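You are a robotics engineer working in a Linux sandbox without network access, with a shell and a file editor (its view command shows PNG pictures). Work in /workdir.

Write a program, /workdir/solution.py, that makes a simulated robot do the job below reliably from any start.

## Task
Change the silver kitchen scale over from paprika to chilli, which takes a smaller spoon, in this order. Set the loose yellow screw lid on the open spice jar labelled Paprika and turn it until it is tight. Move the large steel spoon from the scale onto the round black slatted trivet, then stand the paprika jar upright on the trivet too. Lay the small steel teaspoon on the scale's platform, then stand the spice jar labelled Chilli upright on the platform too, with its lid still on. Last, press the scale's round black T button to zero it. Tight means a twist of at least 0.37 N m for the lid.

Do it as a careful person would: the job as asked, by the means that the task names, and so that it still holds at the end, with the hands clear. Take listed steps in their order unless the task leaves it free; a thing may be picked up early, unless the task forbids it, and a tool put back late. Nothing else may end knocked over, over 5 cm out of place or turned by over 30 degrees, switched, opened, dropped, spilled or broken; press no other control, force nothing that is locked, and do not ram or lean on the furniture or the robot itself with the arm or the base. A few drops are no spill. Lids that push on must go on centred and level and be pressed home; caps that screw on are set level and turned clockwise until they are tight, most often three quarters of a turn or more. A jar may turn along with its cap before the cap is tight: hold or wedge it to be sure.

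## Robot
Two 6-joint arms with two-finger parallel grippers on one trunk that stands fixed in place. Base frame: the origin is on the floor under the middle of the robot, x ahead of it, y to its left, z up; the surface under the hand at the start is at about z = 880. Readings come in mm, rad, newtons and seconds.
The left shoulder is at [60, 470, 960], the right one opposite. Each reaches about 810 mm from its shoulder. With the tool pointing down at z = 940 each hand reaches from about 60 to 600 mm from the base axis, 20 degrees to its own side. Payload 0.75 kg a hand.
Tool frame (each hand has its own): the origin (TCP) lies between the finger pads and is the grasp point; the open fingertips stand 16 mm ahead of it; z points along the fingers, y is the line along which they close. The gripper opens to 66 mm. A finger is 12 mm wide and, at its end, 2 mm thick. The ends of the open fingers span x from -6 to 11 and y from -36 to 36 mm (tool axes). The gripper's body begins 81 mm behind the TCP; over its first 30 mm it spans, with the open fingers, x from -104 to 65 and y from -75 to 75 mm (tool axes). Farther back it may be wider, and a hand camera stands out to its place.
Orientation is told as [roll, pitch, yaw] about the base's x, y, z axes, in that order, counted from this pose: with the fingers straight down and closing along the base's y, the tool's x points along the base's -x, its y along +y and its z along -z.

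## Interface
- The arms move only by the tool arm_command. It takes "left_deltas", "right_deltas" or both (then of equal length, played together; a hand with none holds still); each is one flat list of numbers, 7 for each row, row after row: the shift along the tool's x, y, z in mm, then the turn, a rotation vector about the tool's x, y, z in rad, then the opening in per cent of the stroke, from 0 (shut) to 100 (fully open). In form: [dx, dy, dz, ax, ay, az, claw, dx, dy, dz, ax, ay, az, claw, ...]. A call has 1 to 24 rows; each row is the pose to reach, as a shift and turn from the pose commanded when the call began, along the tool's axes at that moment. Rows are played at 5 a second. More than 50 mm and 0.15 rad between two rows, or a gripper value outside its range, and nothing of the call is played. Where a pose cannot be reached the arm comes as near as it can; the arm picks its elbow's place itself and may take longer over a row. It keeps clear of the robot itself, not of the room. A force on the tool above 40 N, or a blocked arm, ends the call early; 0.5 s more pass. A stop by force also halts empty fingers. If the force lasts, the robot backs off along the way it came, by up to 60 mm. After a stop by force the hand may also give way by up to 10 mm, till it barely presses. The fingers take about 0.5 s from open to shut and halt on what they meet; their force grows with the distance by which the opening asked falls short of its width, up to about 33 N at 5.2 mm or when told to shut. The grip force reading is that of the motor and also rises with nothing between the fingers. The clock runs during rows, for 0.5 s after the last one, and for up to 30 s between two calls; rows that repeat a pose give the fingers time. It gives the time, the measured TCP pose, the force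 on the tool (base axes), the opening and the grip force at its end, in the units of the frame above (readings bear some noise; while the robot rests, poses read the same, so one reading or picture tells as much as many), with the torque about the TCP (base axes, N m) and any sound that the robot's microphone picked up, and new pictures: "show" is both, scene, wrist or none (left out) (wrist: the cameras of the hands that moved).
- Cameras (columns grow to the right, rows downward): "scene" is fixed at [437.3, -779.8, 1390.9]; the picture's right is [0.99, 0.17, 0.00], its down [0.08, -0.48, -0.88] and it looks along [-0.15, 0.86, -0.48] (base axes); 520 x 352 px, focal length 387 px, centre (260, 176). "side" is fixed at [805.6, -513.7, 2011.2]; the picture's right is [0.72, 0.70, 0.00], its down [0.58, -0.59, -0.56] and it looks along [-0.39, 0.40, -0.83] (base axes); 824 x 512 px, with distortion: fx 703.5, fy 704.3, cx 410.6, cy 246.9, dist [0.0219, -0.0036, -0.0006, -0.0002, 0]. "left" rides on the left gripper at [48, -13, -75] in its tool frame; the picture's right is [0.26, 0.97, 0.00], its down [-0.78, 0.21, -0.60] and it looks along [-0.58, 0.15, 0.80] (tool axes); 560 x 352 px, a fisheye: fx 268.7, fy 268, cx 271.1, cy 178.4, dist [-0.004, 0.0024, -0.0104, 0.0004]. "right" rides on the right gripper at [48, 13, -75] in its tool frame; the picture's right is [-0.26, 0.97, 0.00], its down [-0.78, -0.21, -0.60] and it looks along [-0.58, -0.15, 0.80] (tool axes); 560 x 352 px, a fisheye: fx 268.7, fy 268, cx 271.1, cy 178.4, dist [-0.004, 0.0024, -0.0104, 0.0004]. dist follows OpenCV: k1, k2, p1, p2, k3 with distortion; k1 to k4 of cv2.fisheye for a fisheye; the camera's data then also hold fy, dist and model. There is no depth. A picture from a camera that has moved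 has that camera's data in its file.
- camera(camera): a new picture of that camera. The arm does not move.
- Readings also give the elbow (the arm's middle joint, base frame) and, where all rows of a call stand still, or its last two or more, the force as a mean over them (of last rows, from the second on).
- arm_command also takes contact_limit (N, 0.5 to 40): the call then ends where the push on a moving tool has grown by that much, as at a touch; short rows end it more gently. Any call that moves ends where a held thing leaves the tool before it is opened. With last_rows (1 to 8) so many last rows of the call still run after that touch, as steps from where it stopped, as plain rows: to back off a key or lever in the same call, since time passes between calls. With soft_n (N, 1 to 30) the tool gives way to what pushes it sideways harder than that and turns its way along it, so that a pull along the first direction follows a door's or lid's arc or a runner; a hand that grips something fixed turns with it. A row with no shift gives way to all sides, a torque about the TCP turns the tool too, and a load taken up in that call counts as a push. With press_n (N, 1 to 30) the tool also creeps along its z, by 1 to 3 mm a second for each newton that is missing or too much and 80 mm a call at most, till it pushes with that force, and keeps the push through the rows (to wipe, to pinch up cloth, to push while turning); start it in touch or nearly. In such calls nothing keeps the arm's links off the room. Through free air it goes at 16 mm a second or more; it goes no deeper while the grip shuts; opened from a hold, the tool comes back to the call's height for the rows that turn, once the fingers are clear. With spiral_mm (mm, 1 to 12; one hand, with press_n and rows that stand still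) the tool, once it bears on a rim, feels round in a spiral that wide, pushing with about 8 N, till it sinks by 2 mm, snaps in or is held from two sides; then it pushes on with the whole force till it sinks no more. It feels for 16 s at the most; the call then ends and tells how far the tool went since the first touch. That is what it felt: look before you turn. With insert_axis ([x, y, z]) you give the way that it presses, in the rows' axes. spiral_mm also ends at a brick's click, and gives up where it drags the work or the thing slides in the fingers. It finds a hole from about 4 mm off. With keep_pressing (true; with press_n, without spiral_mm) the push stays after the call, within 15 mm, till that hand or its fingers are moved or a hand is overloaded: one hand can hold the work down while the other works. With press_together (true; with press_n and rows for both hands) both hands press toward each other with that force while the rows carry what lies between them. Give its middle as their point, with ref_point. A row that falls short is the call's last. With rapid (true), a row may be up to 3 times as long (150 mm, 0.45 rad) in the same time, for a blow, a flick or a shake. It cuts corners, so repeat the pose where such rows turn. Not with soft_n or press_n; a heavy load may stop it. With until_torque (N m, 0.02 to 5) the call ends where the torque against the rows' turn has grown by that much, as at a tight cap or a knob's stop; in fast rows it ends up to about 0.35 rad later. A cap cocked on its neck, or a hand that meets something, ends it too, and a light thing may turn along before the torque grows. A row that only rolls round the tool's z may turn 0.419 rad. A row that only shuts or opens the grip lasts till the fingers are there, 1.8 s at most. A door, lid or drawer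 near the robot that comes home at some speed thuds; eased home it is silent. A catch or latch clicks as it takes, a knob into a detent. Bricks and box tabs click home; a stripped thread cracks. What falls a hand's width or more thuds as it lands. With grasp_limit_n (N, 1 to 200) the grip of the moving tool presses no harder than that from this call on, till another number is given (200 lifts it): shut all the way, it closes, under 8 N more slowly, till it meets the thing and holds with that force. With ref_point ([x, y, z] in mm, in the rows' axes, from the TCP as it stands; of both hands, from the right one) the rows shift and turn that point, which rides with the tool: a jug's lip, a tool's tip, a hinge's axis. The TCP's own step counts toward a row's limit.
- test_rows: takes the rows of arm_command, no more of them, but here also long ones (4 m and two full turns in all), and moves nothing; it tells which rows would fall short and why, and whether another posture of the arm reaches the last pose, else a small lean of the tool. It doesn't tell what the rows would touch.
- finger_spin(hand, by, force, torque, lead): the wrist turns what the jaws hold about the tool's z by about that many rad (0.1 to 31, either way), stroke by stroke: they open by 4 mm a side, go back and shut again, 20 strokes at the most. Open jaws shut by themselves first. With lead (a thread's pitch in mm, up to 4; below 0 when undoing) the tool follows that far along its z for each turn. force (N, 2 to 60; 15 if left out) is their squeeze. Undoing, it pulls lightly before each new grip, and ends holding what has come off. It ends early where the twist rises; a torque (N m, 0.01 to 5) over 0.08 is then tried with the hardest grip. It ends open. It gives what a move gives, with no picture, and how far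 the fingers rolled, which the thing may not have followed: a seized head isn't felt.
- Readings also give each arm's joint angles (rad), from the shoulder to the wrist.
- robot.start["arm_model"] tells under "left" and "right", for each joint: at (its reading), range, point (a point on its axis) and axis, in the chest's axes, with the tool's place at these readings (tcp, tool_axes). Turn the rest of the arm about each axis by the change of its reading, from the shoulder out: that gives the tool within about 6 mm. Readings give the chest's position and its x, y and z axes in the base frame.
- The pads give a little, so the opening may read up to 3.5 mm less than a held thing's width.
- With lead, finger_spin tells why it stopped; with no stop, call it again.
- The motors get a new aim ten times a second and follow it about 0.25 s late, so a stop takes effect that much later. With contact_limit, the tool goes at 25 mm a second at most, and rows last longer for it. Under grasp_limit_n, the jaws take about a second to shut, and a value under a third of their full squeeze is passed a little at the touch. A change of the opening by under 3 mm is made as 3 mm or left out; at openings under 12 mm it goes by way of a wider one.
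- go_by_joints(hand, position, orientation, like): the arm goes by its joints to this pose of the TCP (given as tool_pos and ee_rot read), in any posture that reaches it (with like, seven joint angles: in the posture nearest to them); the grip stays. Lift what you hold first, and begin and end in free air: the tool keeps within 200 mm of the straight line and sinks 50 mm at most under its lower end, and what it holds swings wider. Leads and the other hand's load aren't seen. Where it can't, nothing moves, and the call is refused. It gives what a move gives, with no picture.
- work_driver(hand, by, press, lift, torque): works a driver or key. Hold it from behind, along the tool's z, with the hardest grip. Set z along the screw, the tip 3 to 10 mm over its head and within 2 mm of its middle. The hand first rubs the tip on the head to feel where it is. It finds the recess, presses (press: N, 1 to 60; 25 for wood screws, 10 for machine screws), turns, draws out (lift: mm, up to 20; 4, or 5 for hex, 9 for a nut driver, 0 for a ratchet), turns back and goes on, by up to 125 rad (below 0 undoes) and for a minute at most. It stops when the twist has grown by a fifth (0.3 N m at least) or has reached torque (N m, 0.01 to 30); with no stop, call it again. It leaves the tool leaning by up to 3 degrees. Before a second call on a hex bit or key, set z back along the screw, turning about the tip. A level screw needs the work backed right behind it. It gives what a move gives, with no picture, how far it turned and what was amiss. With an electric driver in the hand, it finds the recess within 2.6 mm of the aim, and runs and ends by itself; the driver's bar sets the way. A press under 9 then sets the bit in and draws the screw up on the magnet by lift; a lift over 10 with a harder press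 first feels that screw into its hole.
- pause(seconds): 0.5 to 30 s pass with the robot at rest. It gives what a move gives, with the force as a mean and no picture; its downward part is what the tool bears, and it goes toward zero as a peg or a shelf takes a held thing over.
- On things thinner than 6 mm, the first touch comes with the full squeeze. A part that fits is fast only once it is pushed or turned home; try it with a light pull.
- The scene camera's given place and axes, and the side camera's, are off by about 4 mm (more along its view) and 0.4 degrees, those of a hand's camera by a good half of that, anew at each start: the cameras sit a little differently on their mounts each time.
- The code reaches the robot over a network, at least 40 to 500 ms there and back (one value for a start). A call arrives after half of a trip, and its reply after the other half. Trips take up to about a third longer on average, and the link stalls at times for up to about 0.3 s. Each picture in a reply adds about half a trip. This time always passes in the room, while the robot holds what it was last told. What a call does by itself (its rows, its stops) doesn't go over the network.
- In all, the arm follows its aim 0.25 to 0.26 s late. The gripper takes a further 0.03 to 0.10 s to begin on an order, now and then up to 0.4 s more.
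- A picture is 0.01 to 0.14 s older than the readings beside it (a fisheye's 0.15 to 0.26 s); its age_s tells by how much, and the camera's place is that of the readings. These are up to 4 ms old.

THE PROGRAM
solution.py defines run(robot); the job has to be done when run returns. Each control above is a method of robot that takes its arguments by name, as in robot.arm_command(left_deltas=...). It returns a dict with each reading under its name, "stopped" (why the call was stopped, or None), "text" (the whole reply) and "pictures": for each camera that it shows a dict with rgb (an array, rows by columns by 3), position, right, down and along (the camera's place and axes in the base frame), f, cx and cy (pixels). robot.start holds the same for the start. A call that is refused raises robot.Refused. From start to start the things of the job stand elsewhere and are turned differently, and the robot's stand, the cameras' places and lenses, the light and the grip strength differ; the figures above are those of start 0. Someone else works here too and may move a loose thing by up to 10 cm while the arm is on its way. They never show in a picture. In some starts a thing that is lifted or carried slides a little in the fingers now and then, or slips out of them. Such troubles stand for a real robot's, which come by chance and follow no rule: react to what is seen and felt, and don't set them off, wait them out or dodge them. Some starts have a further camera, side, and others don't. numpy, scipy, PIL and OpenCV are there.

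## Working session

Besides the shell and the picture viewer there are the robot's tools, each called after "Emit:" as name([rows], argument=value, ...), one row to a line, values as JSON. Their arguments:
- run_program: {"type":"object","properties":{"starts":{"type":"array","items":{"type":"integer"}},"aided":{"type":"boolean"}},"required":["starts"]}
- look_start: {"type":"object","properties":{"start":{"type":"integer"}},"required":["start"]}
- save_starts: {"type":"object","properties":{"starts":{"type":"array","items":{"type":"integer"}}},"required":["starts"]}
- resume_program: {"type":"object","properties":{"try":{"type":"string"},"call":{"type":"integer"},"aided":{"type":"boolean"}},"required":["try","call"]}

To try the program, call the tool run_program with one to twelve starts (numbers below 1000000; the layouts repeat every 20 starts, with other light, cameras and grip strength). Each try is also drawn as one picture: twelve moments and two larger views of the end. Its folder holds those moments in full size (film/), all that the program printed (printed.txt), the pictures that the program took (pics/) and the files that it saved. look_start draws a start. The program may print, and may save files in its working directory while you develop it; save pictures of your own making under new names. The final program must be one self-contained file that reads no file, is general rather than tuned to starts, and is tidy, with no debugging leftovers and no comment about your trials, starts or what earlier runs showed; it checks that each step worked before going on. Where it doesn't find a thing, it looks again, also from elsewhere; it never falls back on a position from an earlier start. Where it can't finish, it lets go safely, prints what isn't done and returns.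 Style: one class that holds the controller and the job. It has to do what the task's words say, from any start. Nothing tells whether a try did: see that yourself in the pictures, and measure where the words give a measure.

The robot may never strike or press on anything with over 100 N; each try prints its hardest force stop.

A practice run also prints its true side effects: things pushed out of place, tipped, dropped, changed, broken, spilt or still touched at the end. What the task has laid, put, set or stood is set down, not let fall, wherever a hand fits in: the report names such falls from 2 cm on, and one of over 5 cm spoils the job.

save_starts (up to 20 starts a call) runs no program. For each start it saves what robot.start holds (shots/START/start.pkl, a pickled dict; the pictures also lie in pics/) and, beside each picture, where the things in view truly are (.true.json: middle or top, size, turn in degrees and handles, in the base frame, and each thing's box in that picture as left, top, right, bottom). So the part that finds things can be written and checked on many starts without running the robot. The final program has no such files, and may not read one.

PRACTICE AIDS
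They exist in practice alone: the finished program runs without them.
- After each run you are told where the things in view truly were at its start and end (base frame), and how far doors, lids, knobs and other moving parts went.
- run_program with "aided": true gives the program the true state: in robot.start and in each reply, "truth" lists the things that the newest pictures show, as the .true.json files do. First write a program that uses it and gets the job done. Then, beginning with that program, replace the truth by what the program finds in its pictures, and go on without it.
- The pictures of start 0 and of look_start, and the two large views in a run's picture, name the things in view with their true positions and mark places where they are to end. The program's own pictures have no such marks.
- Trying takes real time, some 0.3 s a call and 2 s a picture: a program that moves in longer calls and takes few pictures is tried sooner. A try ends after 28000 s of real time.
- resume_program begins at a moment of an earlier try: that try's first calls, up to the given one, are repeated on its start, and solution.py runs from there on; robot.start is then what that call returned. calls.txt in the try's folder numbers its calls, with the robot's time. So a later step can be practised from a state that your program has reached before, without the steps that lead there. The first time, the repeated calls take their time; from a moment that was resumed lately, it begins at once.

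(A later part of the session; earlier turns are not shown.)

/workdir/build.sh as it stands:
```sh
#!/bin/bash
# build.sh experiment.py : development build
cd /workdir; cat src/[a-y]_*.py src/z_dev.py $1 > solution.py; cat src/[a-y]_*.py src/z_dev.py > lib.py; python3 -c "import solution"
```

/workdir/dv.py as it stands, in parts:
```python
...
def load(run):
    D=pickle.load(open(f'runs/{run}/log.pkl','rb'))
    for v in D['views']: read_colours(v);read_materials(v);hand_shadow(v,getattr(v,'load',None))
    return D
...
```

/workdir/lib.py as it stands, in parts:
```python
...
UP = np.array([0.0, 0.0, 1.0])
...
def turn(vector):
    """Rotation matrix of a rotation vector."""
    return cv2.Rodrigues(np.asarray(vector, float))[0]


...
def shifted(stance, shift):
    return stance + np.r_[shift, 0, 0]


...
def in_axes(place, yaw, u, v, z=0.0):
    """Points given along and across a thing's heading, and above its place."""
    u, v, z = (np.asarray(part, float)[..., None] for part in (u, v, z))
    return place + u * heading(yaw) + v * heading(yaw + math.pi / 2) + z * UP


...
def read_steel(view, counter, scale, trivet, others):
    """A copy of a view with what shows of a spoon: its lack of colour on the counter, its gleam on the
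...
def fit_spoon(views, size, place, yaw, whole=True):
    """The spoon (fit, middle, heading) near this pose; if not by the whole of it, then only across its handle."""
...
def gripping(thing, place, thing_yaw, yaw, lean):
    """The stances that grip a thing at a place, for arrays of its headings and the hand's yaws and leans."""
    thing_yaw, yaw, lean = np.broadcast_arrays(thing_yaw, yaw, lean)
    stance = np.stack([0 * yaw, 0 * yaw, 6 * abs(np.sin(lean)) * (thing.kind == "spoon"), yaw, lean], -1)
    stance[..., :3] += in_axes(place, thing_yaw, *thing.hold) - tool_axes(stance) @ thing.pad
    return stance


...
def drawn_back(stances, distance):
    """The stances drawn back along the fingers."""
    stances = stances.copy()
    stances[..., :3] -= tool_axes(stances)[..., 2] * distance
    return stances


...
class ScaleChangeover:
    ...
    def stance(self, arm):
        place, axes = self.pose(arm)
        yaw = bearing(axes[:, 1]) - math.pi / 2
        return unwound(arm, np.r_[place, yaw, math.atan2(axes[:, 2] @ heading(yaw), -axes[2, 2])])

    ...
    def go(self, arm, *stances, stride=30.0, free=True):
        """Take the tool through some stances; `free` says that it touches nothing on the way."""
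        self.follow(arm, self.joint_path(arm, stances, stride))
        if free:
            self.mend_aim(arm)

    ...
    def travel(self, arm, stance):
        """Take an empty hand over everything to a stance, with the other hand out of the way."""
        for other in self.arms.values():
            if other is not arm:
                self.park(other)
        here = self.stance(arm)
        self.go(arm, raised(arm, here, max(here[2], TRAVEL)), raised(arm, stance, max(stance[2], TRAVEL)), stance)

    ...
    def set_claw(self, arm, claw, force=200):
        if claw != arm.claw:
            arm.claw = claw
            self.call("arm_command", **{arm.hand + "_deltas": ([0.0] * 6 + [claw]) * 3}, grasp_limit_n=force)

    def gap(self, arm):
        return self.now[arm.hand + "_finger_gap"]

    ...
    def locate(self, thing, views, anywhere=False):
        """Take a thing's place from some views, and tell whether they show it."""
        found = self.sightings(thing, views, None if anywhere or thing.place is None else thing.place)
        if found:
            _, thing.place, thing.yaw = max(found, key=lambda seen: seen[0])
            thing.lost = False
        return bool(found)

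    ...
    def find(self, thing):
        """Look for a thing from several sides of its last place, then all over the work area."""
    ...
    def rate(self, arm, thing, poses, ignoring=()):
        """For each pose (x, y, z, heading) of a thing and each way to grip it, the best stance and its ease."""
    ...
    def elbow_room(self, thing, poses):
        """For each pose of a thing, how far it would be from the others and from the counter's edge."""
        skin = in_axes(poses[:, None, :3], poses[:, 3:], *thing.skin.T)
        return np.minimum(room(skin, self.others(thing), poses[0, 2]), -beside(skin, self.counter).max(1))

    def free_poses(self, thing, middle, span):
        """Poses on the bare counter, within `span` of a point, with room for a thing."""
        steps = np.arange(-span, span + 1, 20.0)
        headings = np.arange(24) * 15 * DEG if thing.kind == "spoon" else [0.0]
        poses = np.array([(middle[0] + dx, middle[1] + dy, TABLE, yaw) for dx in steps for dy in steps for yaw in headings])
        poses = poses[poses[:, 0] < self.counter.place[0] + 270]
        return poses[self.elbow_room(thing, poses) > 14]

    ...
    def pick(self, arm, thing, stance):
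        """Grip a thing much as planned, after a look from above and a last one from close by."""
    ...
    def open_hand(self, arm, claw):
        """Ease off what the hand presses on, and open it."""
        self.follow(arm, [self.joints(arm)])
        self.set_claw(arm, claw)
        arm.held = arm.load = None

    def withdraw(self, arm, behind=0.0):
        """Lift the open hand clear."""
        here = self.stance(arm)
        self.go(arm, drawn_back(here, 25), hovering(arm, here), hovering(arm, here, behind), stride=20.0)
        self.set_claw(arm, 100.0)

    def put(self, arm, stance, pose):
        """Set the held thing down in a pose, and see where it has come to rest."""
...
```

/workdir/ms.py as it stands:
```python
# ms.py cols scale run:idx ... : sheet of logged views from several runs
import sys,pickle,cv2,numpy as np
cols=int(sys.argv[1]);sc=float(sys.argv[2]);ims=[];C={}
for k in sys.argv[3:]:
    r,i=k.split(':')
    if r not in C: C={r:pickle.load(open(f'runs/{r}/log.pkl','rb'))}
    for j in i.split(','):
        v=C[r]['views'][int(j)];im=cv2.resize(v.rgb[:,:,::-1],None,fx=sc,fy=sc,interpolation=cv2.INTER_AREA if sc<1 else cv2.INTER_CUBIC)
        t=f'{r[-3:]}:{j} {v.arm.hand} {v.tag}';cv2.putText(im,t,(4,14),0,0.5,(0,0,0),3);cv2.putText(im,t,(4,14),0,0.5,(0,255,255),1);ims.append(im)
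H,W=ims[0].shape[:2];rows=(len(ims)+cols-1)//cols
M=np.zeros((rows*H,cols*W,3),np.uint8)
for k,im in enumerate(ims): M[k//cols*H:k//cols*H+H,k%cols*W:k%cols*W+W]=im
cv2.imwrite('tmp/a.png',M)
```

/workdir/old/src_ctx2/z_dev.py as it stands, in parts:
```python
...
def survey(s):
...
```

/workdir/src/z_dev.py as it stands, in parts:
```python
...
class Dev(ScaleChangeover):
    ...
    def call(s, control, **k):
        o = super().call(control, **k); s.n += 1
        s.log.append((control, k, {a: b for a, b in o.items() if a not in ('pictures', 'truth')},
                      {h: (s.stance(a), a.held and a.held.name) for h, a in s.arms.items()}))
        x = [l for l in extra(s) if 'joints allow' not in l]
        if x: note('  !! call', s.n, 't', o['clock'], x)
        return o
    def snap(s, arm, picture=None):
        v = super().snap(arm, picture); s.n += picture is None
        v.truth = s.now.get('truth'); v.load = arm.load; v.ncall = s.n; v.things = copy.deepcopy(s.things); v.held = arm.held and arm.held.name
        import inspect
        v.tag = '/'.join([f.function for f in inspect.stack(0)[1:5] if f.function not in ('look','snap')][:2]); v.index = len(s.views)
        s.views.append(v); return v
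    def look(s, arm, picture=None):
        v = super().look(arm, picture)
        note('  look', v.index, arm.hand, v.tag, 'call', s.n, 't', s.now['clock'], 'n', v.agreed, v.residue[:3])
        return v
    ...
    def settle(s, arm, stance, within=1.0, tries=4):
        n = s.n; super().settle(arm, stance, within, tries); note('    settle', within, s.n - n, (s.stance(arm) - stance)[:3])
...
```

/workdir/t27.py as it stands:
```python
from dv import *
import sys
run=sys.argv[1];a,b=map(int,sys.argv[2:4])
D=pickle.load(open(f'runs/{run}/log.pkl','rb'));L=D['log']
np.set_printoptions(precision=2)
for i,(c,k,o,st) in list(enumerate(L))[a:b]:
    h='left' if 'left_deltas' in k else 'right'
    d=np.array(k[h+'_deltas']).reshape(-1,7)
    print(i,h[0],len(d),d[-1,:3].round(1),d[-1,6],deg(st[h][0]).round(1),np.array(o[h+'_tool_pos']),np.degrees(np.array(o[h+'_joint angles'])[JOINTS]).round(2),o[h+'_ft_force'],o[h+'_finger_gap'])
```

```bash
cd /workdir && ls runs | tail -12; ls runs/012_start164 runs/012_start164/pics | head -90 | tr '\n' ' '; cat runs/012_start164/printed.txt | head -40; tail -5 runs/012_start164/calls.txt
```

```text
011_start123
011_start131
011_start144
011_start145
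012_start160
012_start162
012_start164
012_start165
012_start166
012_start167
012_start168
012_start169
runs/012_start164: calls.txt film film.png pics printed.txt solution.py  runs/012_start164/pics: 000_left.json 000_left.png 000_right.json 000_right.png 000_scene.json 000_scene.png 000_side.json 000_side.png 004_right.json 004_right.png 006_right.json 006_right.png 010_right.json 010_right.png 013_right.json 013_right.png 017_left.json 017_left.png 019_left.json 019_left.png 023_left.json 023_left.png 026_left.json 026_left.png 029_left.json 029_left.png 031_left.json 031_left.png 043_left.json 043_left.png 046_left.json 046_left.png 049_left.json 049_left.png 059_left.json 059_left.png 070_left.json 070_left.png 086_left.json 086_left.png 090_left.json 090_left.png 092_left.json 092_left.png 095_left.json 095_left.png 097_left.json 097_left.png 101_left.json 101_left.png 105_right.json 105_right.png 107_right.json 107_right.png 111_right.json 111_right.png 113_right.json 113_right.png 117_left.json 117_left.png 119_left.json 119_left.png 123_left.json 123_left.png 125_left.json 125_left.png 128_left.json 128_left.png 130_left.json 130_left.png 134_left.json 134_left.png 137_right.json 137_right.png 140_right.json 140_right.png 143_right.json 143_right.png 146_right.json 146_right.png 149_left.json setback: the lid has not stayed on the jar
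setback: the paprika jar is nowhere to be seen
setback: the paprika jar is nowhere to be seen
setback: the paprika jar is nowhere to be seen
setback: the paprika jar is nowhere to be seen
191 444.7 s arm_command
192 445.0 s camera
193 448.4 s arm_command
194 448.7 s camera
195 455.1 s arm_command
```

```bash
cd /workdir && grep -v "stops so far" runs/012_start160/notes.txt | grep -n -A75 "DONE tighten" | cut -c1-190 | grep -v " step "
```

```text
64:DONE tighten the lid 200.4
65-  look 26 right view_of/find call 119 t 202.6 n 103 [-0.3  0.  -0.2]
66-    see trivet [26] ['1.00 [ 311.1 -255.5  898. ] -7']
67-LEG large spoon left [424.7 216.  916.   -7.1   0. ] -> [282.  -46.9 898.  240.    0. ] 0.5s
68-  look 27 left pick/bring call 122 t 208.3 n 123 [-1.1 -0.4 -0.3]
69-    see large spoon [27] ['0.62 [418.3 218.5 898. ] -7', '0.61 [418.3 217.9 898. ] -7', '0.49 [424.5 213.1 898. ] -1']
70-  look 28 left pick/bring call 125 t 213.9 n 177 [-0.6 -0.6  1. ]
71-    handle 0.84 [417.7 213.  898. ] -1.0
72-    settle 3.0 1 [-0.8  0.5 -2.3]
73-    settle 1.0 2 [-0.1 -0.3 -0.8]
74-  carry 22 gap 3.9 z 929.0 929.0 mid [350.3  76.7 929.2 -63.2  -0.1] 0.0s
75-    settle 2.0 4 [ 0.2 -0.7  0.4]
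76-  look 29 left put/bring call 135 t 229.1 n 60 [ 0.7 -0.1 -0.2]
82-  touch -1.9 [ 0.8 -1.9] [-10.5, 27.3, -1.2] gap 3.8
83-  look 31 left put/bring call 146 t 241.8 n 85 [ 0.7 -0.4 -0. ]
84-    see large spoon [31] ['0.92 [286.  -44.4 880. ] -119', '0.92 [286.1 -44.6 880. ] -119']
85-LEG large spoon right [285.  -46.2 898.   60.7   0. ] -> [ 330.1 -264.9  916.    83.     0. ] 0.0s
86-  look 32 right pick/bring call 149 t 252.2 n 109 [-0.1 -0.   0.3]
87-    see large spoon [32] ['0.87 [287.  -40.9 880. ] -119', '0.84 [287.8 -39.2 880. ] -119', '0.80 [285.4 -43.7 880. ] -119']
88-  look 33 right pick/bring call 152 t 258.3 n 78 [ 0.9 -0.5  1. ]
89-    handle 1.00 [287.4 -41.1 880. ] -119.0
90-    settle 3.0 1 [ 1.1 -0.   1. ]
91-    settle 1.0 2 [ 0.  -0.3 -0.1]
92-  carry 17 gap 4.3 z 916.0 930.0 mid [ 308.  -153.9  930.1   72.    -0. ] 0.0s
93-    settle 2.0 1 [-1.4 -0.4 -0.5]
94-  look 34 right put/bring call 159 t 269.0 n 105 [ 0.6 -0.4 -0. ]
100-  touch -1.9 [ 0.  -0.3] [0.6, 0.1, 16.1] gap 4.3
101-  look 36 right put/bring call 170 t 281.1 n 101 [-0.2  0.6 -0.3]
102-    see large spoon [36] ['0.27 [ 461.7 -460.5  880. ] 14', '0.26 [ 307.  -339.3  898. ] 96', '0.26 [ 544.5 -429.5  880. ] -147']
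103-LEG large spoon right [ 469.4 -458.7  898.    13.6    0. ] -> [ 292.9 -240.2  916.    83.     0. ] 0.0s
104-  look 37 right pick/bring call 172 t 287.9 n 64 [-0.1  1.9  1. ]
105-    see large spoon [37] ['0.31 [ 546.4 -427.7  880. ] -148', '0.27 [ 504.7 -545.2  880. ] 101']
106-SETBACK the large spoon has moved
107-  look 38 right view_of/find call 174 t 293.1 n 113 [-0.1  0.5 -0.7]
108-    see trivet [38] ['0.89 [ 302.2 -254.8  898. ] -2']
109-LEG large spoon right [ 544.6 -428.8  898.    31.6    0. ] -> [ 281.9 -261.1  916.    88.     0. ] 0.0s
110-  look 39 right pick/bring call 176 t 296.9 n 56 [-0.2  1.9  1.5]
111-    see large spoon [39] ['0.34 [ 519.1 -544.1  880. ] 118', '0.33 [ 549.5 -427.3  880. ] -148']
112-SETBACK the large spoon has moved
113-  look 40 right view_of/find call 178 t 302.4 n 110 [ 0.3  0.3 -0.8]
114-    see trivet [40] ['0.89 [ 302.1 -254.7  898. ] -6']
115-LEG large spoon right [ 518.2 -542.3  898.   298.4    0. ] -> [ 281.5 -259.6  916.    84.     0. ] 0.0s
116-  look 41 right pick/bring call 180 t 308.0 n 18 [ 0.1  1.5 -0. ]
117-    see large spoon [41] ['0.32 [ 520.3 -543.   880. ] 114']
118-  look 42 right pick/bring call 183 t 313.7 n 0 [-0.1  0.2  0.1]
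119-    handle 0.50 [ 515.2 -545.4  880. ] 120.0
120-    settle 3.0 1 [ 0.5  0.  -1.8]
121-SETBACK the right arm stopped short: stopped in row 2 (right hand): the force on the tool passed its limit at 44 N (the readings are from after the stop); the commanded pose is now the m
122-  look 43 right view_of/find call 190 t 325.5 n 93 [ 0.1  0.2 -0.6]
123-    see trivet [43] ['0.90 [ 302.1 -254.5  898. ] -6']
124-LEG large spoon right [ 514.2 -543.7  898.   299.5    0. ] -> [ 281.5 -259.4  916.    84.     0. ] 0.0s
125-  look 44 right pick/bring call 193 t 332.9 n 18 [ 0.   1.5 -0. ]
126-    see large spoon [44] ['0.35 [ 517.3 -545.3  880. ] 118']
127-  look 45 right pick/bring call 196 t 338.4 n 0 [-0.  0.  0.]
128-    handle 0.50 [ 516.1 -545.9  880. ] 120.0
129-    settle 3.0 1 [ 0.5  0.5 -0.2]
130-SETBACK the right arm stopped short: stopped in row 2 (right hand): the force on the tool passed its limit at 45 N (the readings are from after the stop); the commanded pose is now the m
131-  look 46 right view_of/find call 203 t 350.5 n 94 [ 0.3 -0.  -0.7]
132-    see trivet [46] ['0.90 [ 302.3 -254.7  898. ] -3']
133-LEG large spoon right [ 515.1 -544.2  898.   299.9    0. ] -> [ 281.9 -260.6  916.    87.     0. ] 0.0s
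134-  look 47 right pick/bring call 206 t 358.3 n 16 [0.3 1.5 0.1]
135-    see large spoon [47] ['0.34 [ 517.3 -545.2  880. ] 118']
136-  look 48 right pick/bring call 209 t 364.1 n 0 [0. 0. 0.]
137-    handle 0.50 [ 515.7 -546.   880. ] 120.0
138-    settle 3.0 1 [ 0.6  0.3 -0.7]
139-SETBACK the right arm stopped short: stopped in row 2 (right hand): the force on the tool passed its limit at 42 N (the readings are from after the stop); the commanded pose is now the m
```

```bash
cd /workdir && grep -v "stops so far" runs/012_start162/notes.txt | grep -A60 "DONE tighten" | cut -c1-190 | grep -v " step "; python3 ms.py 3 0.95 012_start160:34,35,36,37,38,41 
```

```text
DONE tighten the lid 217.4
  look 26 right view_of/find call 126 t 219.2 n 109 [0.  0.4 0.1]
    see trivet [26] ['1.00 [ 330.7 -284.1  898. ] 79']
LEG large spoon left [487.4 204.4 916.  286.    0. ] -> [358.  -0. 898. 360.   0.] 1.0s
  look 27 left pick/bring call 129 t 225.8 n 70 [-0.2  0.1 -0.1]
    see large spoon [27] ['0.85 [487.7 203.7 898. ] 105', '0.68 [486.9 207.1 898. ] 108', '0.28 [471.1 232.8 898. ] 115']
  look 28 left pick/bring call 132 t 231.7 n 75 [-0.6 -0.1  0.7]
    handle 0.88 [487.9 203.8 898. ] 107.0
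    settle 3.0 1 [0.7 0.6 1.3]
    settle 1.0 4 [-0.4 -1.2  0.2]
  carry 18 gap 5.2 z 931.0 931.0 mid [418.7  96.3 930.8 -34.3   0. ] 0.0s
    settle 2.0 0 [ 1.1 -0.1  1.5]
  look 29 left put/bring call 140 t 243.6 n 94 [-0.5  0.8  0.1]
  touch -1.9 [-0.4 -1.7] [5.3, -9.6, 9.2] gap 4.5
  look 31 left put/bring call 151 t 255.6 n 83 [-0.4  0.4 -0.1]
    see large spoon [31] ['0.65 [360.5  -2.3 880. ] 178', '0.54 [351.5  -3.1 880. ] 179', '0.29 [341.2 213.1 898. ] -98']
LEG large spoon right [358.5  -2.2 898.  358.2   0. ] -> [ 327.6 -263.1  916.   349.     0. ] 0.0s
  look 32 right pick/bring call 154 t 265.2 n 87 [-0.2 -0.7 -0. ]
    see large spoon [32] ['0.62 [357.6  -2.1 880. ] 178', '0.62 [357.9  -2.  880. ] 178', '0.58 [351.8  -2.4 880. ] 176']
  look 33 right pick/bring call 157 t 271.3 n 93 [-0.4 -0.5  0.2]
    handle 0.87 [357.6  -2.7 880. ] 180.0
    settle 3.0 1 [ 0.2 -0.   0.2]
    settle 1.0 1 [ 0.6 -0.1 -0.6]
  carry 27 gap 4.3 z 911.0 929.0 mid [ 469.1 -133.1  911.2  -11.    -0. ] 0.6s
SETBACK the large spoon is not in the hand
  look 34 right view_of/find call 167 t 291.0 n 116 [ 0.   0.6 -0. ]
    see trivet [34] ['0.97 [ 330.8 -283.9  898. ] 78']
  look 35 right view_of/find call 169 t 293.1 n 104 [-0.   0.4  0.2]
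    see large spoon [35] ['0.28 [ 472.9 -436.5  880. ] -51', '0.27 [ 472.8 -435.8  880. ] -51']
LEG large spoon right [ 477.9 -442.8  898.   -51.3    0. ] -> [ 347.6 -267.   916.   -12.     0. ] 0.0s
  look 36 right pick/bring call 171 t 300.4 n 61 [-0.5  1.3  0.2]
    see large spoon [36] ['0.38 [ 586.3 -353.   880. ] 26', '0.35 [ 562.4 -366.9  880. ] 26', '0.27 [ 689.7 -287.6  880. ] -140']
SETBACK the large spoon has moved
  look 37 right view_of/find call 173 t 306.8 n 111 [ 0.1 -0.  -0.5]
    see trivet [37] ['0.97 [ 330.6 -284.   898. ] 78']
LEG large spoon right [ 593.5 -349.5  898.    25.8    0. ] -> [ 347.5 -267.2  916.   -12.     0. ] 0.0s
  look 38 right pick/bring call 175 t 310.6 n 36 [-1.   0.6 -0.4]
    see large spoon [38] ['0.30 [ 794.4 -226.6  880. ] 32', '0.25 [ 737.7 -268.7  880. ] 24']
SETBACK the large spoon has moved
  look 39 right view_of/find call 177 t 316.7 n 115 [ 0.3  0.1 -0.2]
    see trivet [39] ['0.97 [ 330.7 -283.9  898. ] 79']
SETBACK no hand has room to move the large spoon
  look 40 right view_of/find call 179 t 319.9 n 108 [ 0.4  0.4 -0.1]
    see trivet [40] ['0.97 [ 330.7 -284.1  898. ] 78']
  look 41 right view_of/find call 181 t 323.0 n 68 [-0.9 -0.4 -0.8]
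    see large spoon [41] ['0.33 [ 808.5 -221.8  880. ] 29', '0.27 [ 791.6 -237.8  880. ] -147', '0.27 [ 792.1 -237.5  880. ] -147']
SETBACK no hand has room to move the large spoon
  look 42 right view_of/find call 183 t 329.4 n 114 [ 0.1  0.1 -0.3]
    see trivet [42] ['1.00 [ 330.7 -284.1  898. ] 78']
  look 43 right view_of/find call 185 t 333.4 n 66 [-0.6  0.2 -0.1]
    see large spoon [43] ['0.33 [ 807.3 -221.7  880. ] 29', '0.27 [ 787.2 -239.3  880. ] -146', '0.27 [ 787.1 -239.3  880. ] -146']
SETBACK no hand has room to move the large spoon
  look 44 right view_of/find call 187 t 339.4 n 118 [ 0.3  0.3 -0. ]
    see trivet [44] ['1.00 [ 330.8 -283.9  898. ] 77']
  look 45 right view_of/find call 189 t 343.2 n 66 [-0.5 -0.   0. ]
    see large spoon [45] ['0.32 [ 808.6 -221.5  880. ] 29', '0.26 [ 801.2 -232.2  880. ] -147', '0.26 [ 790.2 -238.6  880. ] -147']
```

View /workdir/tmp/a.png

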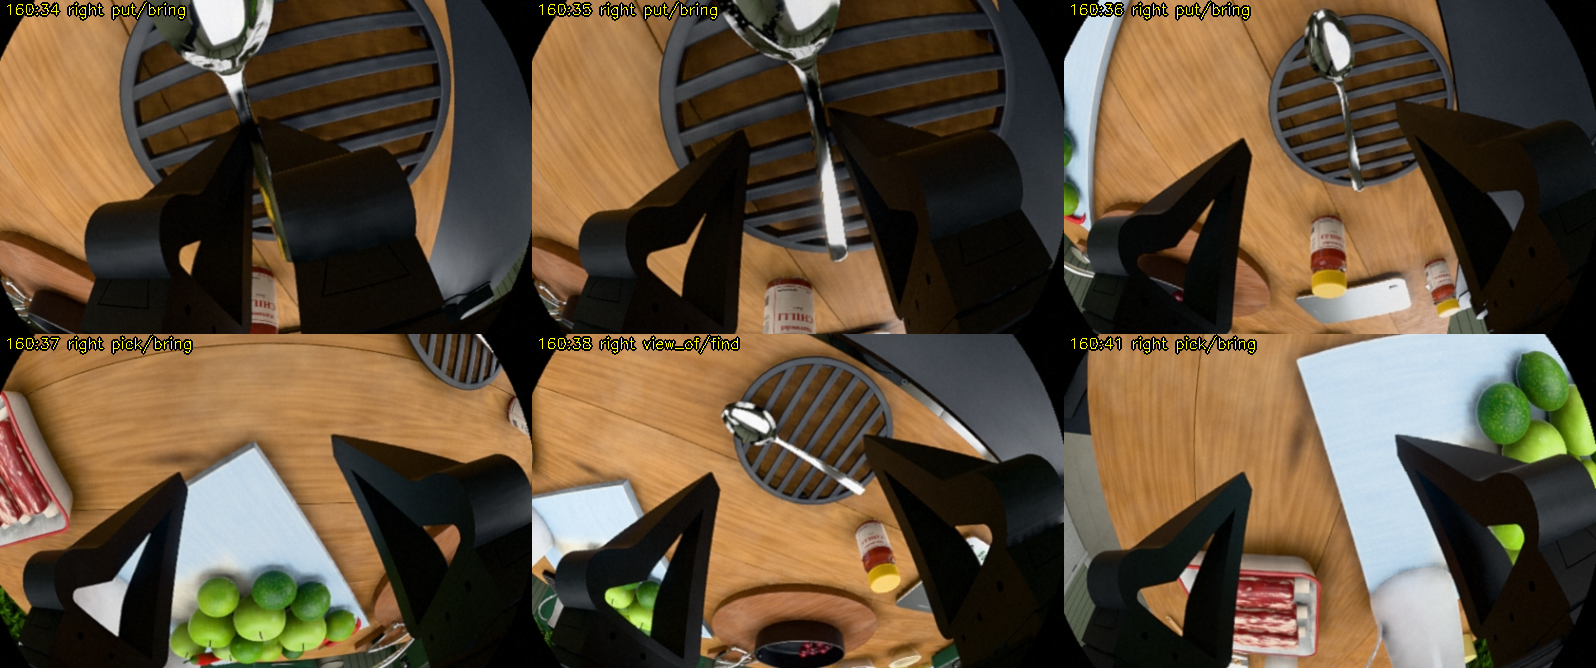

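```bash
cd /workdir && python3 ms.py 3 0.95 012_start162:26,32,33,34,35,36; python3 t27.py 012_start162 158 166 | cut -c1-260; grep -n "!!" runs/012_start162/notes.txt runs/012_start168/notes.txt| cut -c1-260; grep -B8 -A12 "not in the hand" runs/012_start168/notes.txt | cut -c1-200
```

```text
runs/012_start168/notes.txt:187:  !! call 278 t 517.9 ['heard: click']
    see large spoon [35] ['0.71 [443.  -62.1 880. ] 88', '0.58 [444.2 -55.6 880. ] 86']
LEG large spoon right [443.3 -54.1 898.   87.7   0. ] -> [ 310.9 -226.9  916.   -17.     0. ] 0.0s
  look 36 right pick/bring call 159 t 301.3 n 85 [ 0.2 -0.5  1. ]
    see large spoon [36] ['0.71 [444.7 -64.8 880. ] 86', '0.31 [445.5 -87.  880. ] -83']
  look 37 right pick/bring call 162 t 307.6 n 118 [ 0.4 -0.9  1.2]
    handle 0.94 [442.1 -64.6 880. ] 88.0
    settle 3.0 2 [ 0.2 -0.5 -1.9]
    settle 1.0 4 [0.1 0.4 2. ]
SETBACK the large spoon is not in the hand
  look 38 right view_of/find call 174 t 327.4 n 127 [ 0.1  0.4 -0.2]
    see trivet [38] ['1.00 [ 292.7 -242.2  898. ] 72']
  look 39 right view_of/find call 176 t 331.4 n 110 [-0.4 -0.1  0.1]
    see large spoon [39] ['0.84 [457.1 -65.5 880. ] 69', '0.74 [459.7 -60.5 880. ] 68']
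LEG large spoon right [458.5 -62.  899.8  68.6  15. ] -> [ 307.2 -225.9  917.8  -18.    15. ] 0.0s
  look 40 right pick/bring call 178 t 336.4 n 81 [-0.1 -0.6  0.6]
    see large spoon [40] ['0.83 [458.3 -63.9 880. ] 69', '0.75 [457.  -67.5 880. ] 68', '0.31 [443.2 -92.6 880. ] -120']
  look 41 right pick/bring call 181 t 343.3 n 108 [ 0.5 -0.7  0.9]
    handle 1.00 [458.3 -63.9 880. ] 68.0
    settle 3.0 1 [0.2 0.1 1.5]
    settle 1.0 4 [0.4 1.2 0.2]
  carry 17 gap 4.2 z 914.0 932.0 mid [ 383.9 -142.5  931.9   24.8   15.2] 0.0s
```

View /workdir/tmp/a.png

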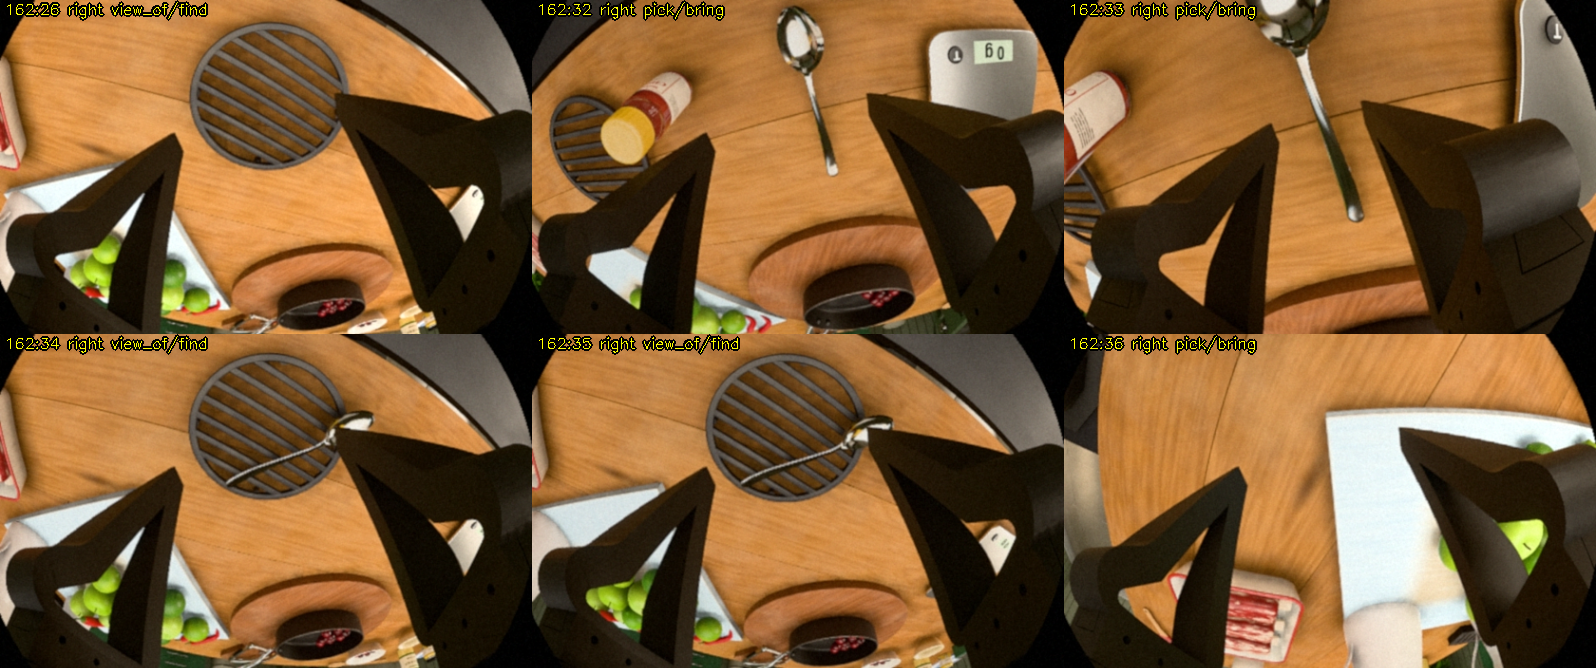

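```bash
cd /workdir && cat t27.py; cat > t40.py <<'E'
import pickle,sys,numpy as np
np.set_printoptions(precision=1,suppress=True,linewidth=200)
run,h,a,b=sys.argv[1],sys.argv[2],float(sys.argv[3]),float(sys.argv[4])
D=pickle.load(open(f'runs/{run}/log.pkl','rb'))
for c,k,o,st in D['log']:
    if a<=o['clock']<=b:
        s=st[h][0];r=k.get(h+'_deltas');print(o['clock'],len(r)//7 if r else '-',r and round(r[-1]),np.r_[s[:3],np.degrees(s[3:])],st[h][1],'gap',o[h+'_finger_gap'],o[h+'_finger_force'],o[h+'_ft_force'],o['stopped'])
E
python3 t40.py 012_start162 right 271 290; echo; python3 t40.py 012_start168 right 307 326; cat runs/012_start162/printed.txt | head -20; ls runs/012_start162
```

```text
from dv import *
import sys
run=sys.argv[1];a,b=map(int,sys.argv[2:4])
D=pickle.load(open(f'runs/{run}/log.pkl','rb'));L=D['log']
np.set_printoptions(precision=2)
for i,(c,k,o,st) in list(enumerate(L))[a:b]:
    h='left' if 'left_deltas' in k else 'right'
    d=np.array(k[h+'_deltas']).reshape(-1,7)
    print(i,h[0],len(d),d[-1,:3].round(1),d[-1,6],deg(st[h][0]).round(1),np.array(o[h+'_tool_pos']),np.degrees(np.array(o[h+'_joint angles'])[JOINTS]).round(2),o[h+'_ft_force'],o[h+'_finger_gap'])
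271.3 7 55 [354.9  -1.6 934.2  -2.2   0. ] None gap 36.0 0.0 [3.4, 7.0, 7.5] None
272.9 2 55 [355.8  -2.7 923.2  -0.7   0.1] None gap 36.0 0.0 [4.3, 8.1, 7.4] None
274.1 3 55 [356.2  -2.8 897.4  -0.3  -0. ] None gap 36.0 0.0 [4.8, 7.9, 6.1] None
275.5 3 0 [356.2  -2.9 897.1  -0.3  -0. ] None gap 4.3 31.2 [-1.4, -1.2, 5.9] None
281.6 24 0 [ 369.6 -221.4  923.8  -11.    -0.4] large spoon gap 0.0 28.5 [13.5, 12.0, -0.7] None
283.2 5 0 [ 327.  -262.3  924.6  -11.    -0.3] large spoon gap 0.0 28.1 [12.3, 10.1, -2.1] None
284.2 2 0 [ 327.  -262.7  924.5  -10.8   -0.3] large spoon gap 0.0 28.7 [11.3, 9.9, -1.2] None
285.8 3 100 [ 326.7 -263.2  924.2  -10.8   -0.5] large spoon gap 66.1 0.0 [6.9, 6.1, -2.3] None
288.2 9 100 [ 324.6 -265.3 1032.4  -10.9   -1. ] None gap 66.1 0.1 [-1.3, -1.2, -10.1] None

307.6 6 55 [447.1 -55.4 932.5  86.2   0. ] None gap 36.1 0.0 [-22.4, -24.4, -5.0] None
309.6 2 55 [444.  -56.  919.9  87.8  -0.2] None gap 36.1 0.1 [27.2, 28.6, 4.1] None
310.7 2 55 [442.5 -57.1 921.1  88.   -0.1] None gap 36.1 0.0 [26.1, 28.2, 2.8] None
312.1 3 55 [441.4 -57.7 897.7  88.1   0. ] None gap 36.1 0.0 [24.1, 27.6, 2.1] None
313.2 2 55 [441.3 -57.2 900.2  87.8   0.1] None gap 36.1 0.0 [-20.7, -22.4, -4.2] None
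314.3 2 55 [441.9 -56.4 900.7  87.8   0.3] None gap 36.1 0.1 [-20.6, -22.6, -3.7] None
315.6 2 55 [442.5 -56.2 900.   87.8   0.1] None gap 36.1 0.0 [-19.1, -20.7, -2.3] None
317.5 3 0 [443.  -55.8 899.8  87.8   0.2] None gap 0.0 26.3 [-8.2, -8.6, 1.0] None
318.8 2 0 [443.1 -55.7 898.   87.8   0. ] large spoon gap 0.0 26.5 [-22.8, -23.6, 0.5] None
320.7 3 100 [443.6 -55.9 898.1  87.8  -0.1] large spoon gap 66.1 0.1 [-12.5, -14.2, -1.7] None
324.0 11 100 [ 414.9  -88.1 1029.    87.7   -0.5] None gap 66.1 0.1 [-0.6, -1.2, -8.9] None
setback: the large spoon is not in the hand
setback: the large spoon has moved
setback: the large spoon has moved
setback: no hand has room to move the large spoon
setback: no hand has room to move the large spoon
setback: no hand has room to move the large spoon
setback: no hand has room to move the large spoon
setback: no hand has room to move the large spoon
not done: move the large spoon to the trivet; stand the paprika jar on the trivet; lay the teaspoon on the scale; stand the chilli jar on the scale; zero the scale
calls.txt
film
film.png
log.pkl
notes.txt
pics
printed.txt
solution.py
```

```bash
cd /workdir && ls runs/012_start162/film; for r in runs/01[012]_start*/; do n=$(basename $r); [ -f $r/notes.txt ] && echo $n $(grep -E "^LEG|carry|not in the hand" $r/notes.txt | awk '/^LEG/{k=$2} /carry/{if(k=="large"||k=="teaspoon")printf "%s:%s ",substr(k,1,1),$4} /not in the hand/{printf "LOST "}'); done; python3 ms.py 3 0.95 012_start168:36,37,39,40,41,42
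```

```text
00_0s.png
01_19s.png
02_60s.png
03_76s.png
04_94s.png
05_122s.png
06_148s.png
07_187s.png
08_223s.png
09_262s.png
10_323s.png
11_362s.png
010_start122 l:4.8
010_start123
010_start130 l:5.3 l:6.5 t:4.8 t:4.8
010_start131 l:4.1 l:4.1 t:4.4
011_start123
011_start131
011_start144
011_start145
012_start160 l:3.9 l:4.3
012_start162 l:5.2 l:4.3 LOST
012_start165 l:5.7 l:4.1 t:4.9
012_start166 l:4.4 l:4.2 t:4.8
012_start167 l:6.0 t:4.0
012_start168 l:5.0 LOST l:4.2 t:5.0
012_start169 l:4.2 l:3.6 t:4.8
```

View /workdir/tmp/a.png

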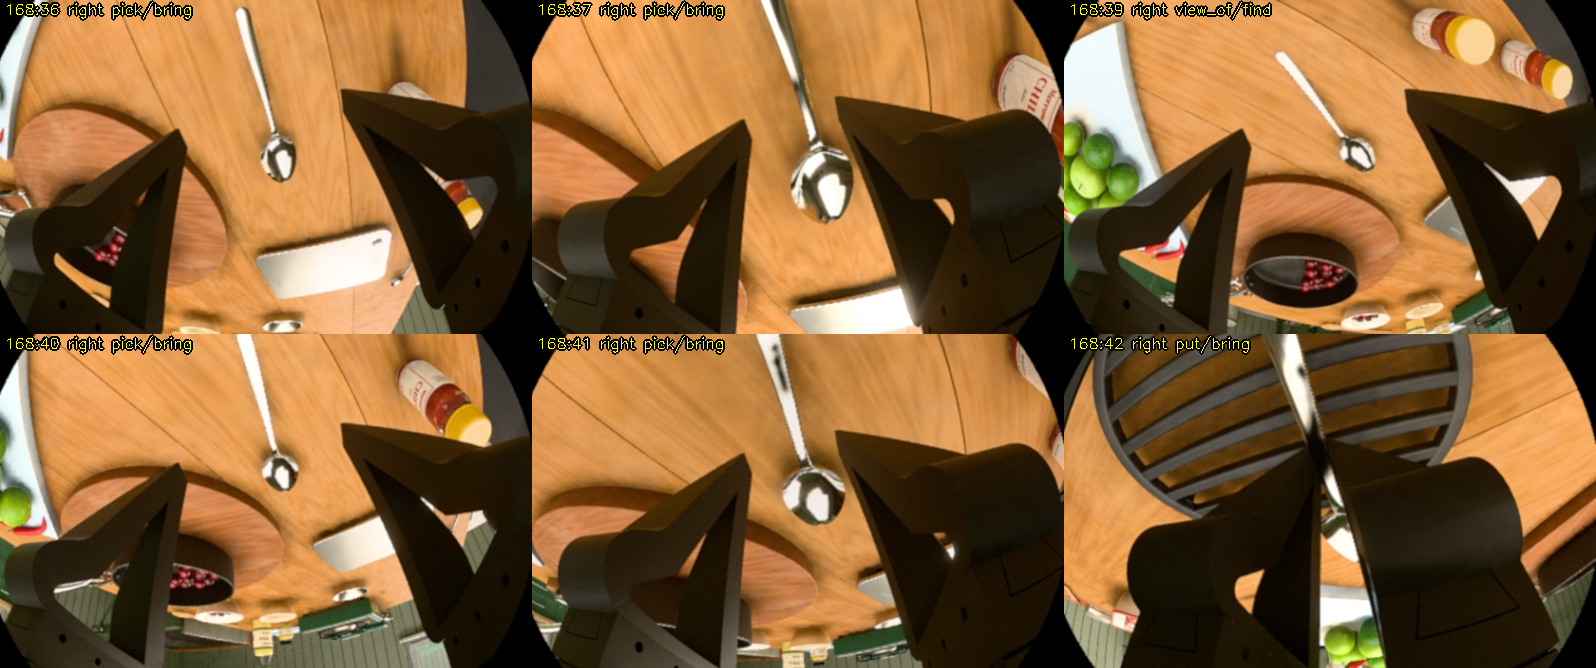

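```bash
cd /workdir && grep -E " (31[2-9]|320)\.. s" runs/012_start168/calls.txt; grep -E " (27[2-9]|28[0-4])\.. s" runs/012_start162/calls.txt
cat > solution.py <<'E'
def run(robot):
    def show(t,o): print(t,o['clock'],o['right_finger_gap'],o['right_finger_force'],o['right_tool_pos'],o['stopped'])
    robot.camera(camera='right')
    show('shut',robot.arm_command(right_deltas=([0.0]*6+[0.0])*3,grasp_limit_n=200,show='wrist'))
    show('up',robot.arm_command(right_deltas=[0,0,-10,0,0,0,0, 0,0,-20,0,0,0,0, 0,0,-30,0,0,0,0],show='wrist'))
    robot.camera(camera='scene')
E
```

```text
165 312.1 s arm_command
166 313.2 s arm_command
167 314.3 s arm_command
168 315.6 s arm_command
169 317.5 s arm_command
170 318.8 s arm_command
171 320.7 s arm_command
158 272.9 s arm_command
159 274.1 s arm_command
160 275.5 s arm_command
161 281.6 s arm_command
162 283.2 s arm_command
163 284.2 s arm_command
```

Emit:
resume_program(try="012_start168", call=168)

```text
start 168: the program ran to its end; ended at 319 s after 4 calls; force stops 0; side effects: dessert spoon tipped; dessert spoon is still touched; picture: runs/013_start168/film.png
truly, at the start (base frame, mm): spice jar middle [365.0, 201.0, 948.0], turned 76.0 degrees; spoon middle [421.0, 290.0, 907.0], turned -161.0 degrees; trivet middle [291.0, -241.0, 889.0], turned 74.0 degrees; teaspoon middle [254.0, 346.0, 887.0], turned 70.0 degrees; kitchen scale pan top [438.0, 250.0, 898.0], turned -90.0 degrees; spice jar middle [302.0, -30.0, 930.0], turned 71.0 degrees; kitchen scale tare button middle [334.0, 195.0, 899.0], slid to -0.0 (shut 0.0, open 2.0); kitchen scale middle [420.0, 250.0, 889.0], turned -90.0 degrees; lid middle [280.0, 120.0, 889.0], turned -90.0 degrees; beef short rib middle [456.0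, -667.0, 907.0], turned 10.0 degrees; lid middle [302.0, -30.0, 974.0], turned 71.0 degrees; cherry stone middle [544.0, 475.0, 887.0], turned 4.0 degrees; beef short rib middle [470.0, -750.0, 907.0], turned 12.0 degrees; cherry stone middle [554.0, 468.0, 887.0], turned -168.0 degrees; cherry stone middle [544.0, 486.0, 887.0], turned -43.0 degrees; white enamel dish middle [470.0, -750.0, 902.0], turned -78.0 degrees
truly, at the end (base frame, mm): spice jar middle [247.0, 81.0, 930.0], turned 60.0 degrees; spoon middle [446.0, -61.0, 926.0], turned 78.0 degrees; trivet middle [291.0, -241.0, 889.0], turned 74.0 degrees; teaspoon middle [254.0, 346.0, 887.0], turned 70.0 degrees; kitchen scale pan top [438.0, 250.0, 898.0], turned -90.0 degrees; spice jar middle [302.0, -30.0, 930.0], turned 71.0 degrees; kitchen scale tare button middle [334.0, 195.0, 899.0], slid to -0.0 (shut 0.0, open 2.0); lid middle [302.0, -30.0, 974.0], turned 71.0 degrees; lid middle [247.0, 81.0, 975.0], turned 53.0 degrees; pitted cherry middle [670.0, 34.0, 916.0], turned 37.0 degrees; pitted cherry middle [664.0, 57.0, 916.0], turned 9.0 degrees; pitted cherry middle [665.0, 85.0, 916.0], turned 70.0 degrees; pitted cherry middle [692.0, 52.0, 916.0], turned -40.0 degrees; kitchen scale middle [420.0, 250.0, 889.0], turned -90.0 degrees; pitted cherry middle [687.0, 80.0, 916.0], turned -64.0 degrees; pitted cherry middle [682.0, 107.0, 916.0], turned -13.0 degrees
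truly, parts that move: kitchen scale tare button slides from 0 (shut) to 2 (open) mm: -0 at the start, -0 to -0 on the way, -0 at the end
shut 317.6 0.0 27.2 [441.9, -54.8, 901.1] None
up 318.9 0.0 27.4 [442.3, -54.7, 930.3] None
```

```bash
cd /workdir && ls runs/013_start168/pics | tail -12; python3 - <<'E'
import cv2,glob,numpy as np
f=sorted(glob.glob('runs/013_start168/pics/*.png'));f=[x for x in f if int(x.split('/')[-1][:3])>=1][-4:]
print(f)
ims=[cv2.resize(cv2.imread(x),(784,493)) for x in f]
cv2.imwrite('tmp/a.png',np.vstack([np.hstack(ims[:2]),np.hstack(ims[2:])]))
E
```

```text
202_right.json
202_right.png
203_right.json
203_right.png
205_right.json
205_right.png
206_scene.json
206_scene.png
['runs/013_start168/pics/202_right.png', 'runs/013_start168/pics/203_right.png', 'runs/013_start168/pics/205_right.png', 'runs/013_start168/pics/206_scene.png']
```

View /workdir/tmp/a.png

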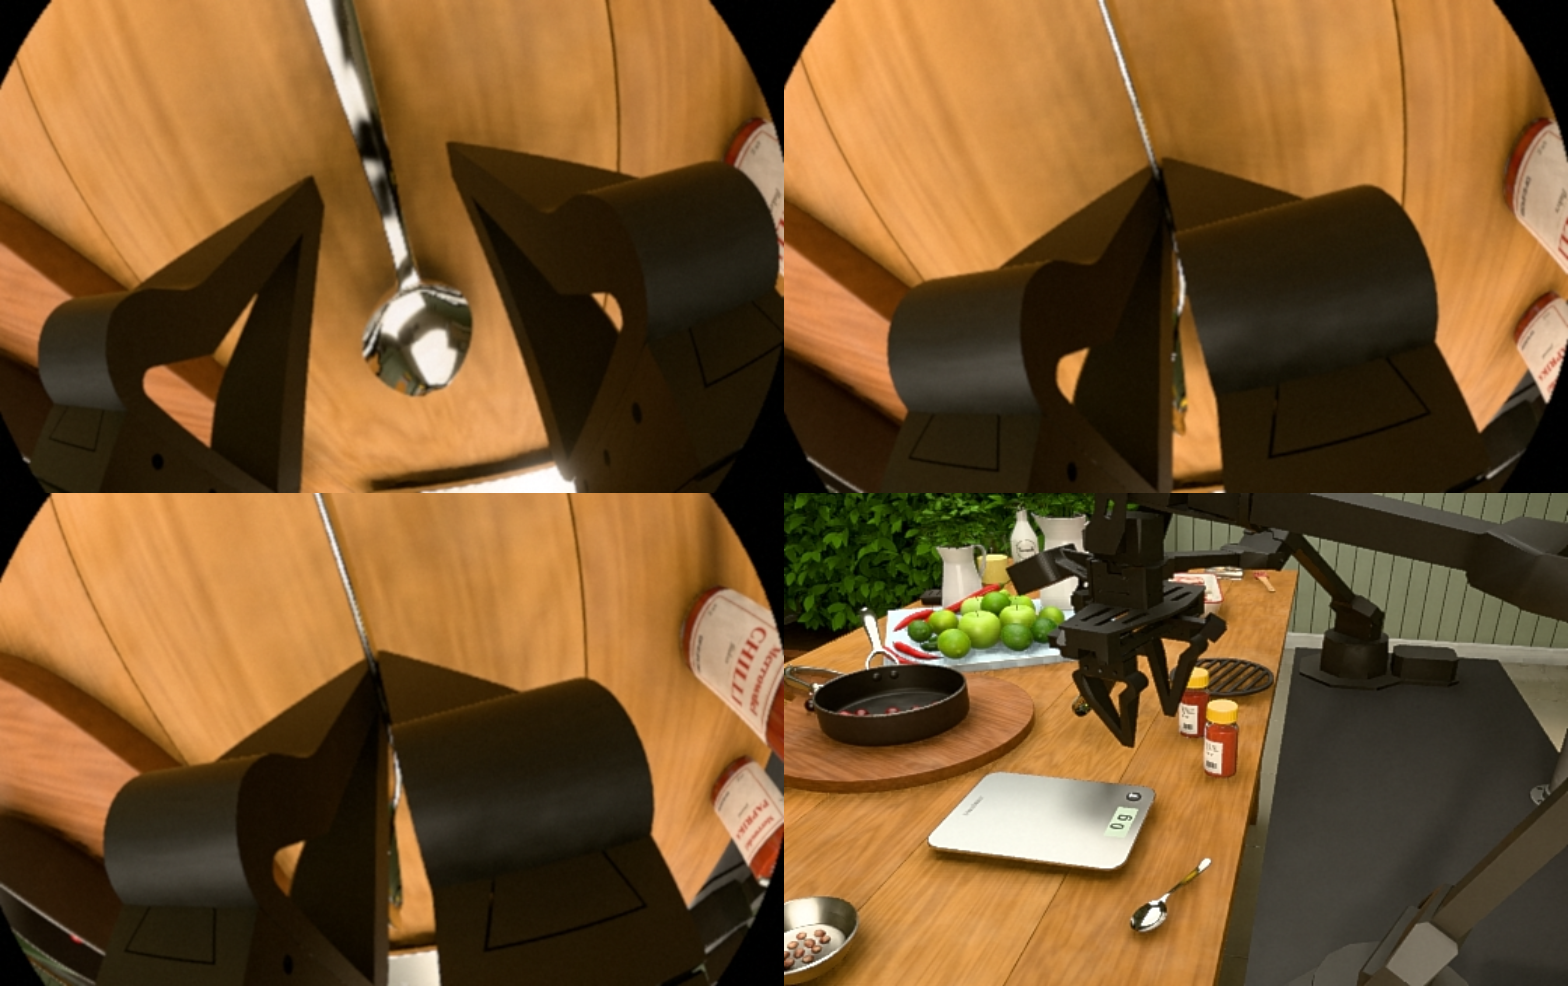

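```bash
cd /workdir && cat > e7.py <<'E'
def experiment(s):
    s.survey()
    arm=s.arms['left'];sp=s.spoon
    here=np.array([[*sp.place,sp.yaw]])
    stops=s.free_poses(sp,(s.counter.place[0]+140,60),120)
    pk,pe=s.rate(arm,sp,here);pt,te=s.rate(arm,sp,stops)
    e=pe+te+np.minimum(s.elbow_room(sp,stops),70)[:,None];k,g=np.unravel_index(e.argmax(),e.shape)
    s.pick(arm,sp,pk[0,g]);s.put(arm,pt[k,g],stops[k]);home=stops[k]
    for th in (s.spoon,s.teaspoon):
      home=np.r_[th.place,th.yaw]
      for off in (3.0,-5.0):
        for u in (5,-22,-42):
          for mode in ('full','soft'):
            try:
                th.hold=(u*th.size,0,2.0 if u>0 else 1.0)
                pk,pe=s.rate(arm,th,np.array([[*th.place,th.yaw]]));st=pk[0,pe[0].argmax()];tw=st[3]-th.yaw
                s.set_claw(arm,55.0);s.travel(arm,drawn_back(st,40))
                v=read_steel(s.look(arm),s.counter,s.scale,s.trivet,[]);f,th.place,th.yaw=fit_spoon([v],th.size,th.place,th.yaw,whole=False)
                g=gripping(th,in_axes(th.place,th.yaw,0,off),th.yaw,th.yaw+tw,st[4])
                s.settle(arm,drawn_back(g,20),3.0);s.settle(arm,g)
                err=turn(-th.yaw*UP)@(s.stance(arm)-g)[:3]
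                if mode=='full': s.set_claw(arm,0.0,200)
                else: s.set_claw(arm,0.0,7)
                g0=s.gap(arm),s.now['left_finger_force']
                s.go(arm,shifted(g,25*UP),shifted(g,[20,20,25]),shifted(g,[-20,-20,25]),shifted(g,25*UP))
                s.call('pause',seconds=8);g1=s.gap(arm)
                s.snap(arm)
                print(th.name,'off',off,'u',u,mode,'err',err,'lean',np.degrees(st[4]).round(),'gap',g0,g1)
                b=gripping(th,home[:3],home[3],home[3]+tw,st[4])
                s.go(arm,shifted(b,15*UP),shifted(b,1*UP),stride=12.0,free=False);s.open_hand(arm,55.0);th.place,th.yaw=home[:3],home[3];s.withdraw(arm,45)
                if not s.locate(th,[s.look(arm)]): s.find(th)
            except RuntimeError as e: print('ERR',e)
E
sed -i 's/        s.views.append(v); return v/        s.views.append(v)\n        if len(s.views) > 14:\n            o = s.views[-5]; s.views[-5] = SimpleNamespace(**{k: x for k, x in vars(o).items() if k == "rgb" or not (isinstance(x, np.ndarray) and x.shape[:2] == o.rgb.shape[:2])})\n        return v/' src/z_dev.py; ./build.sh e7.py
```

```text
(no output)
```

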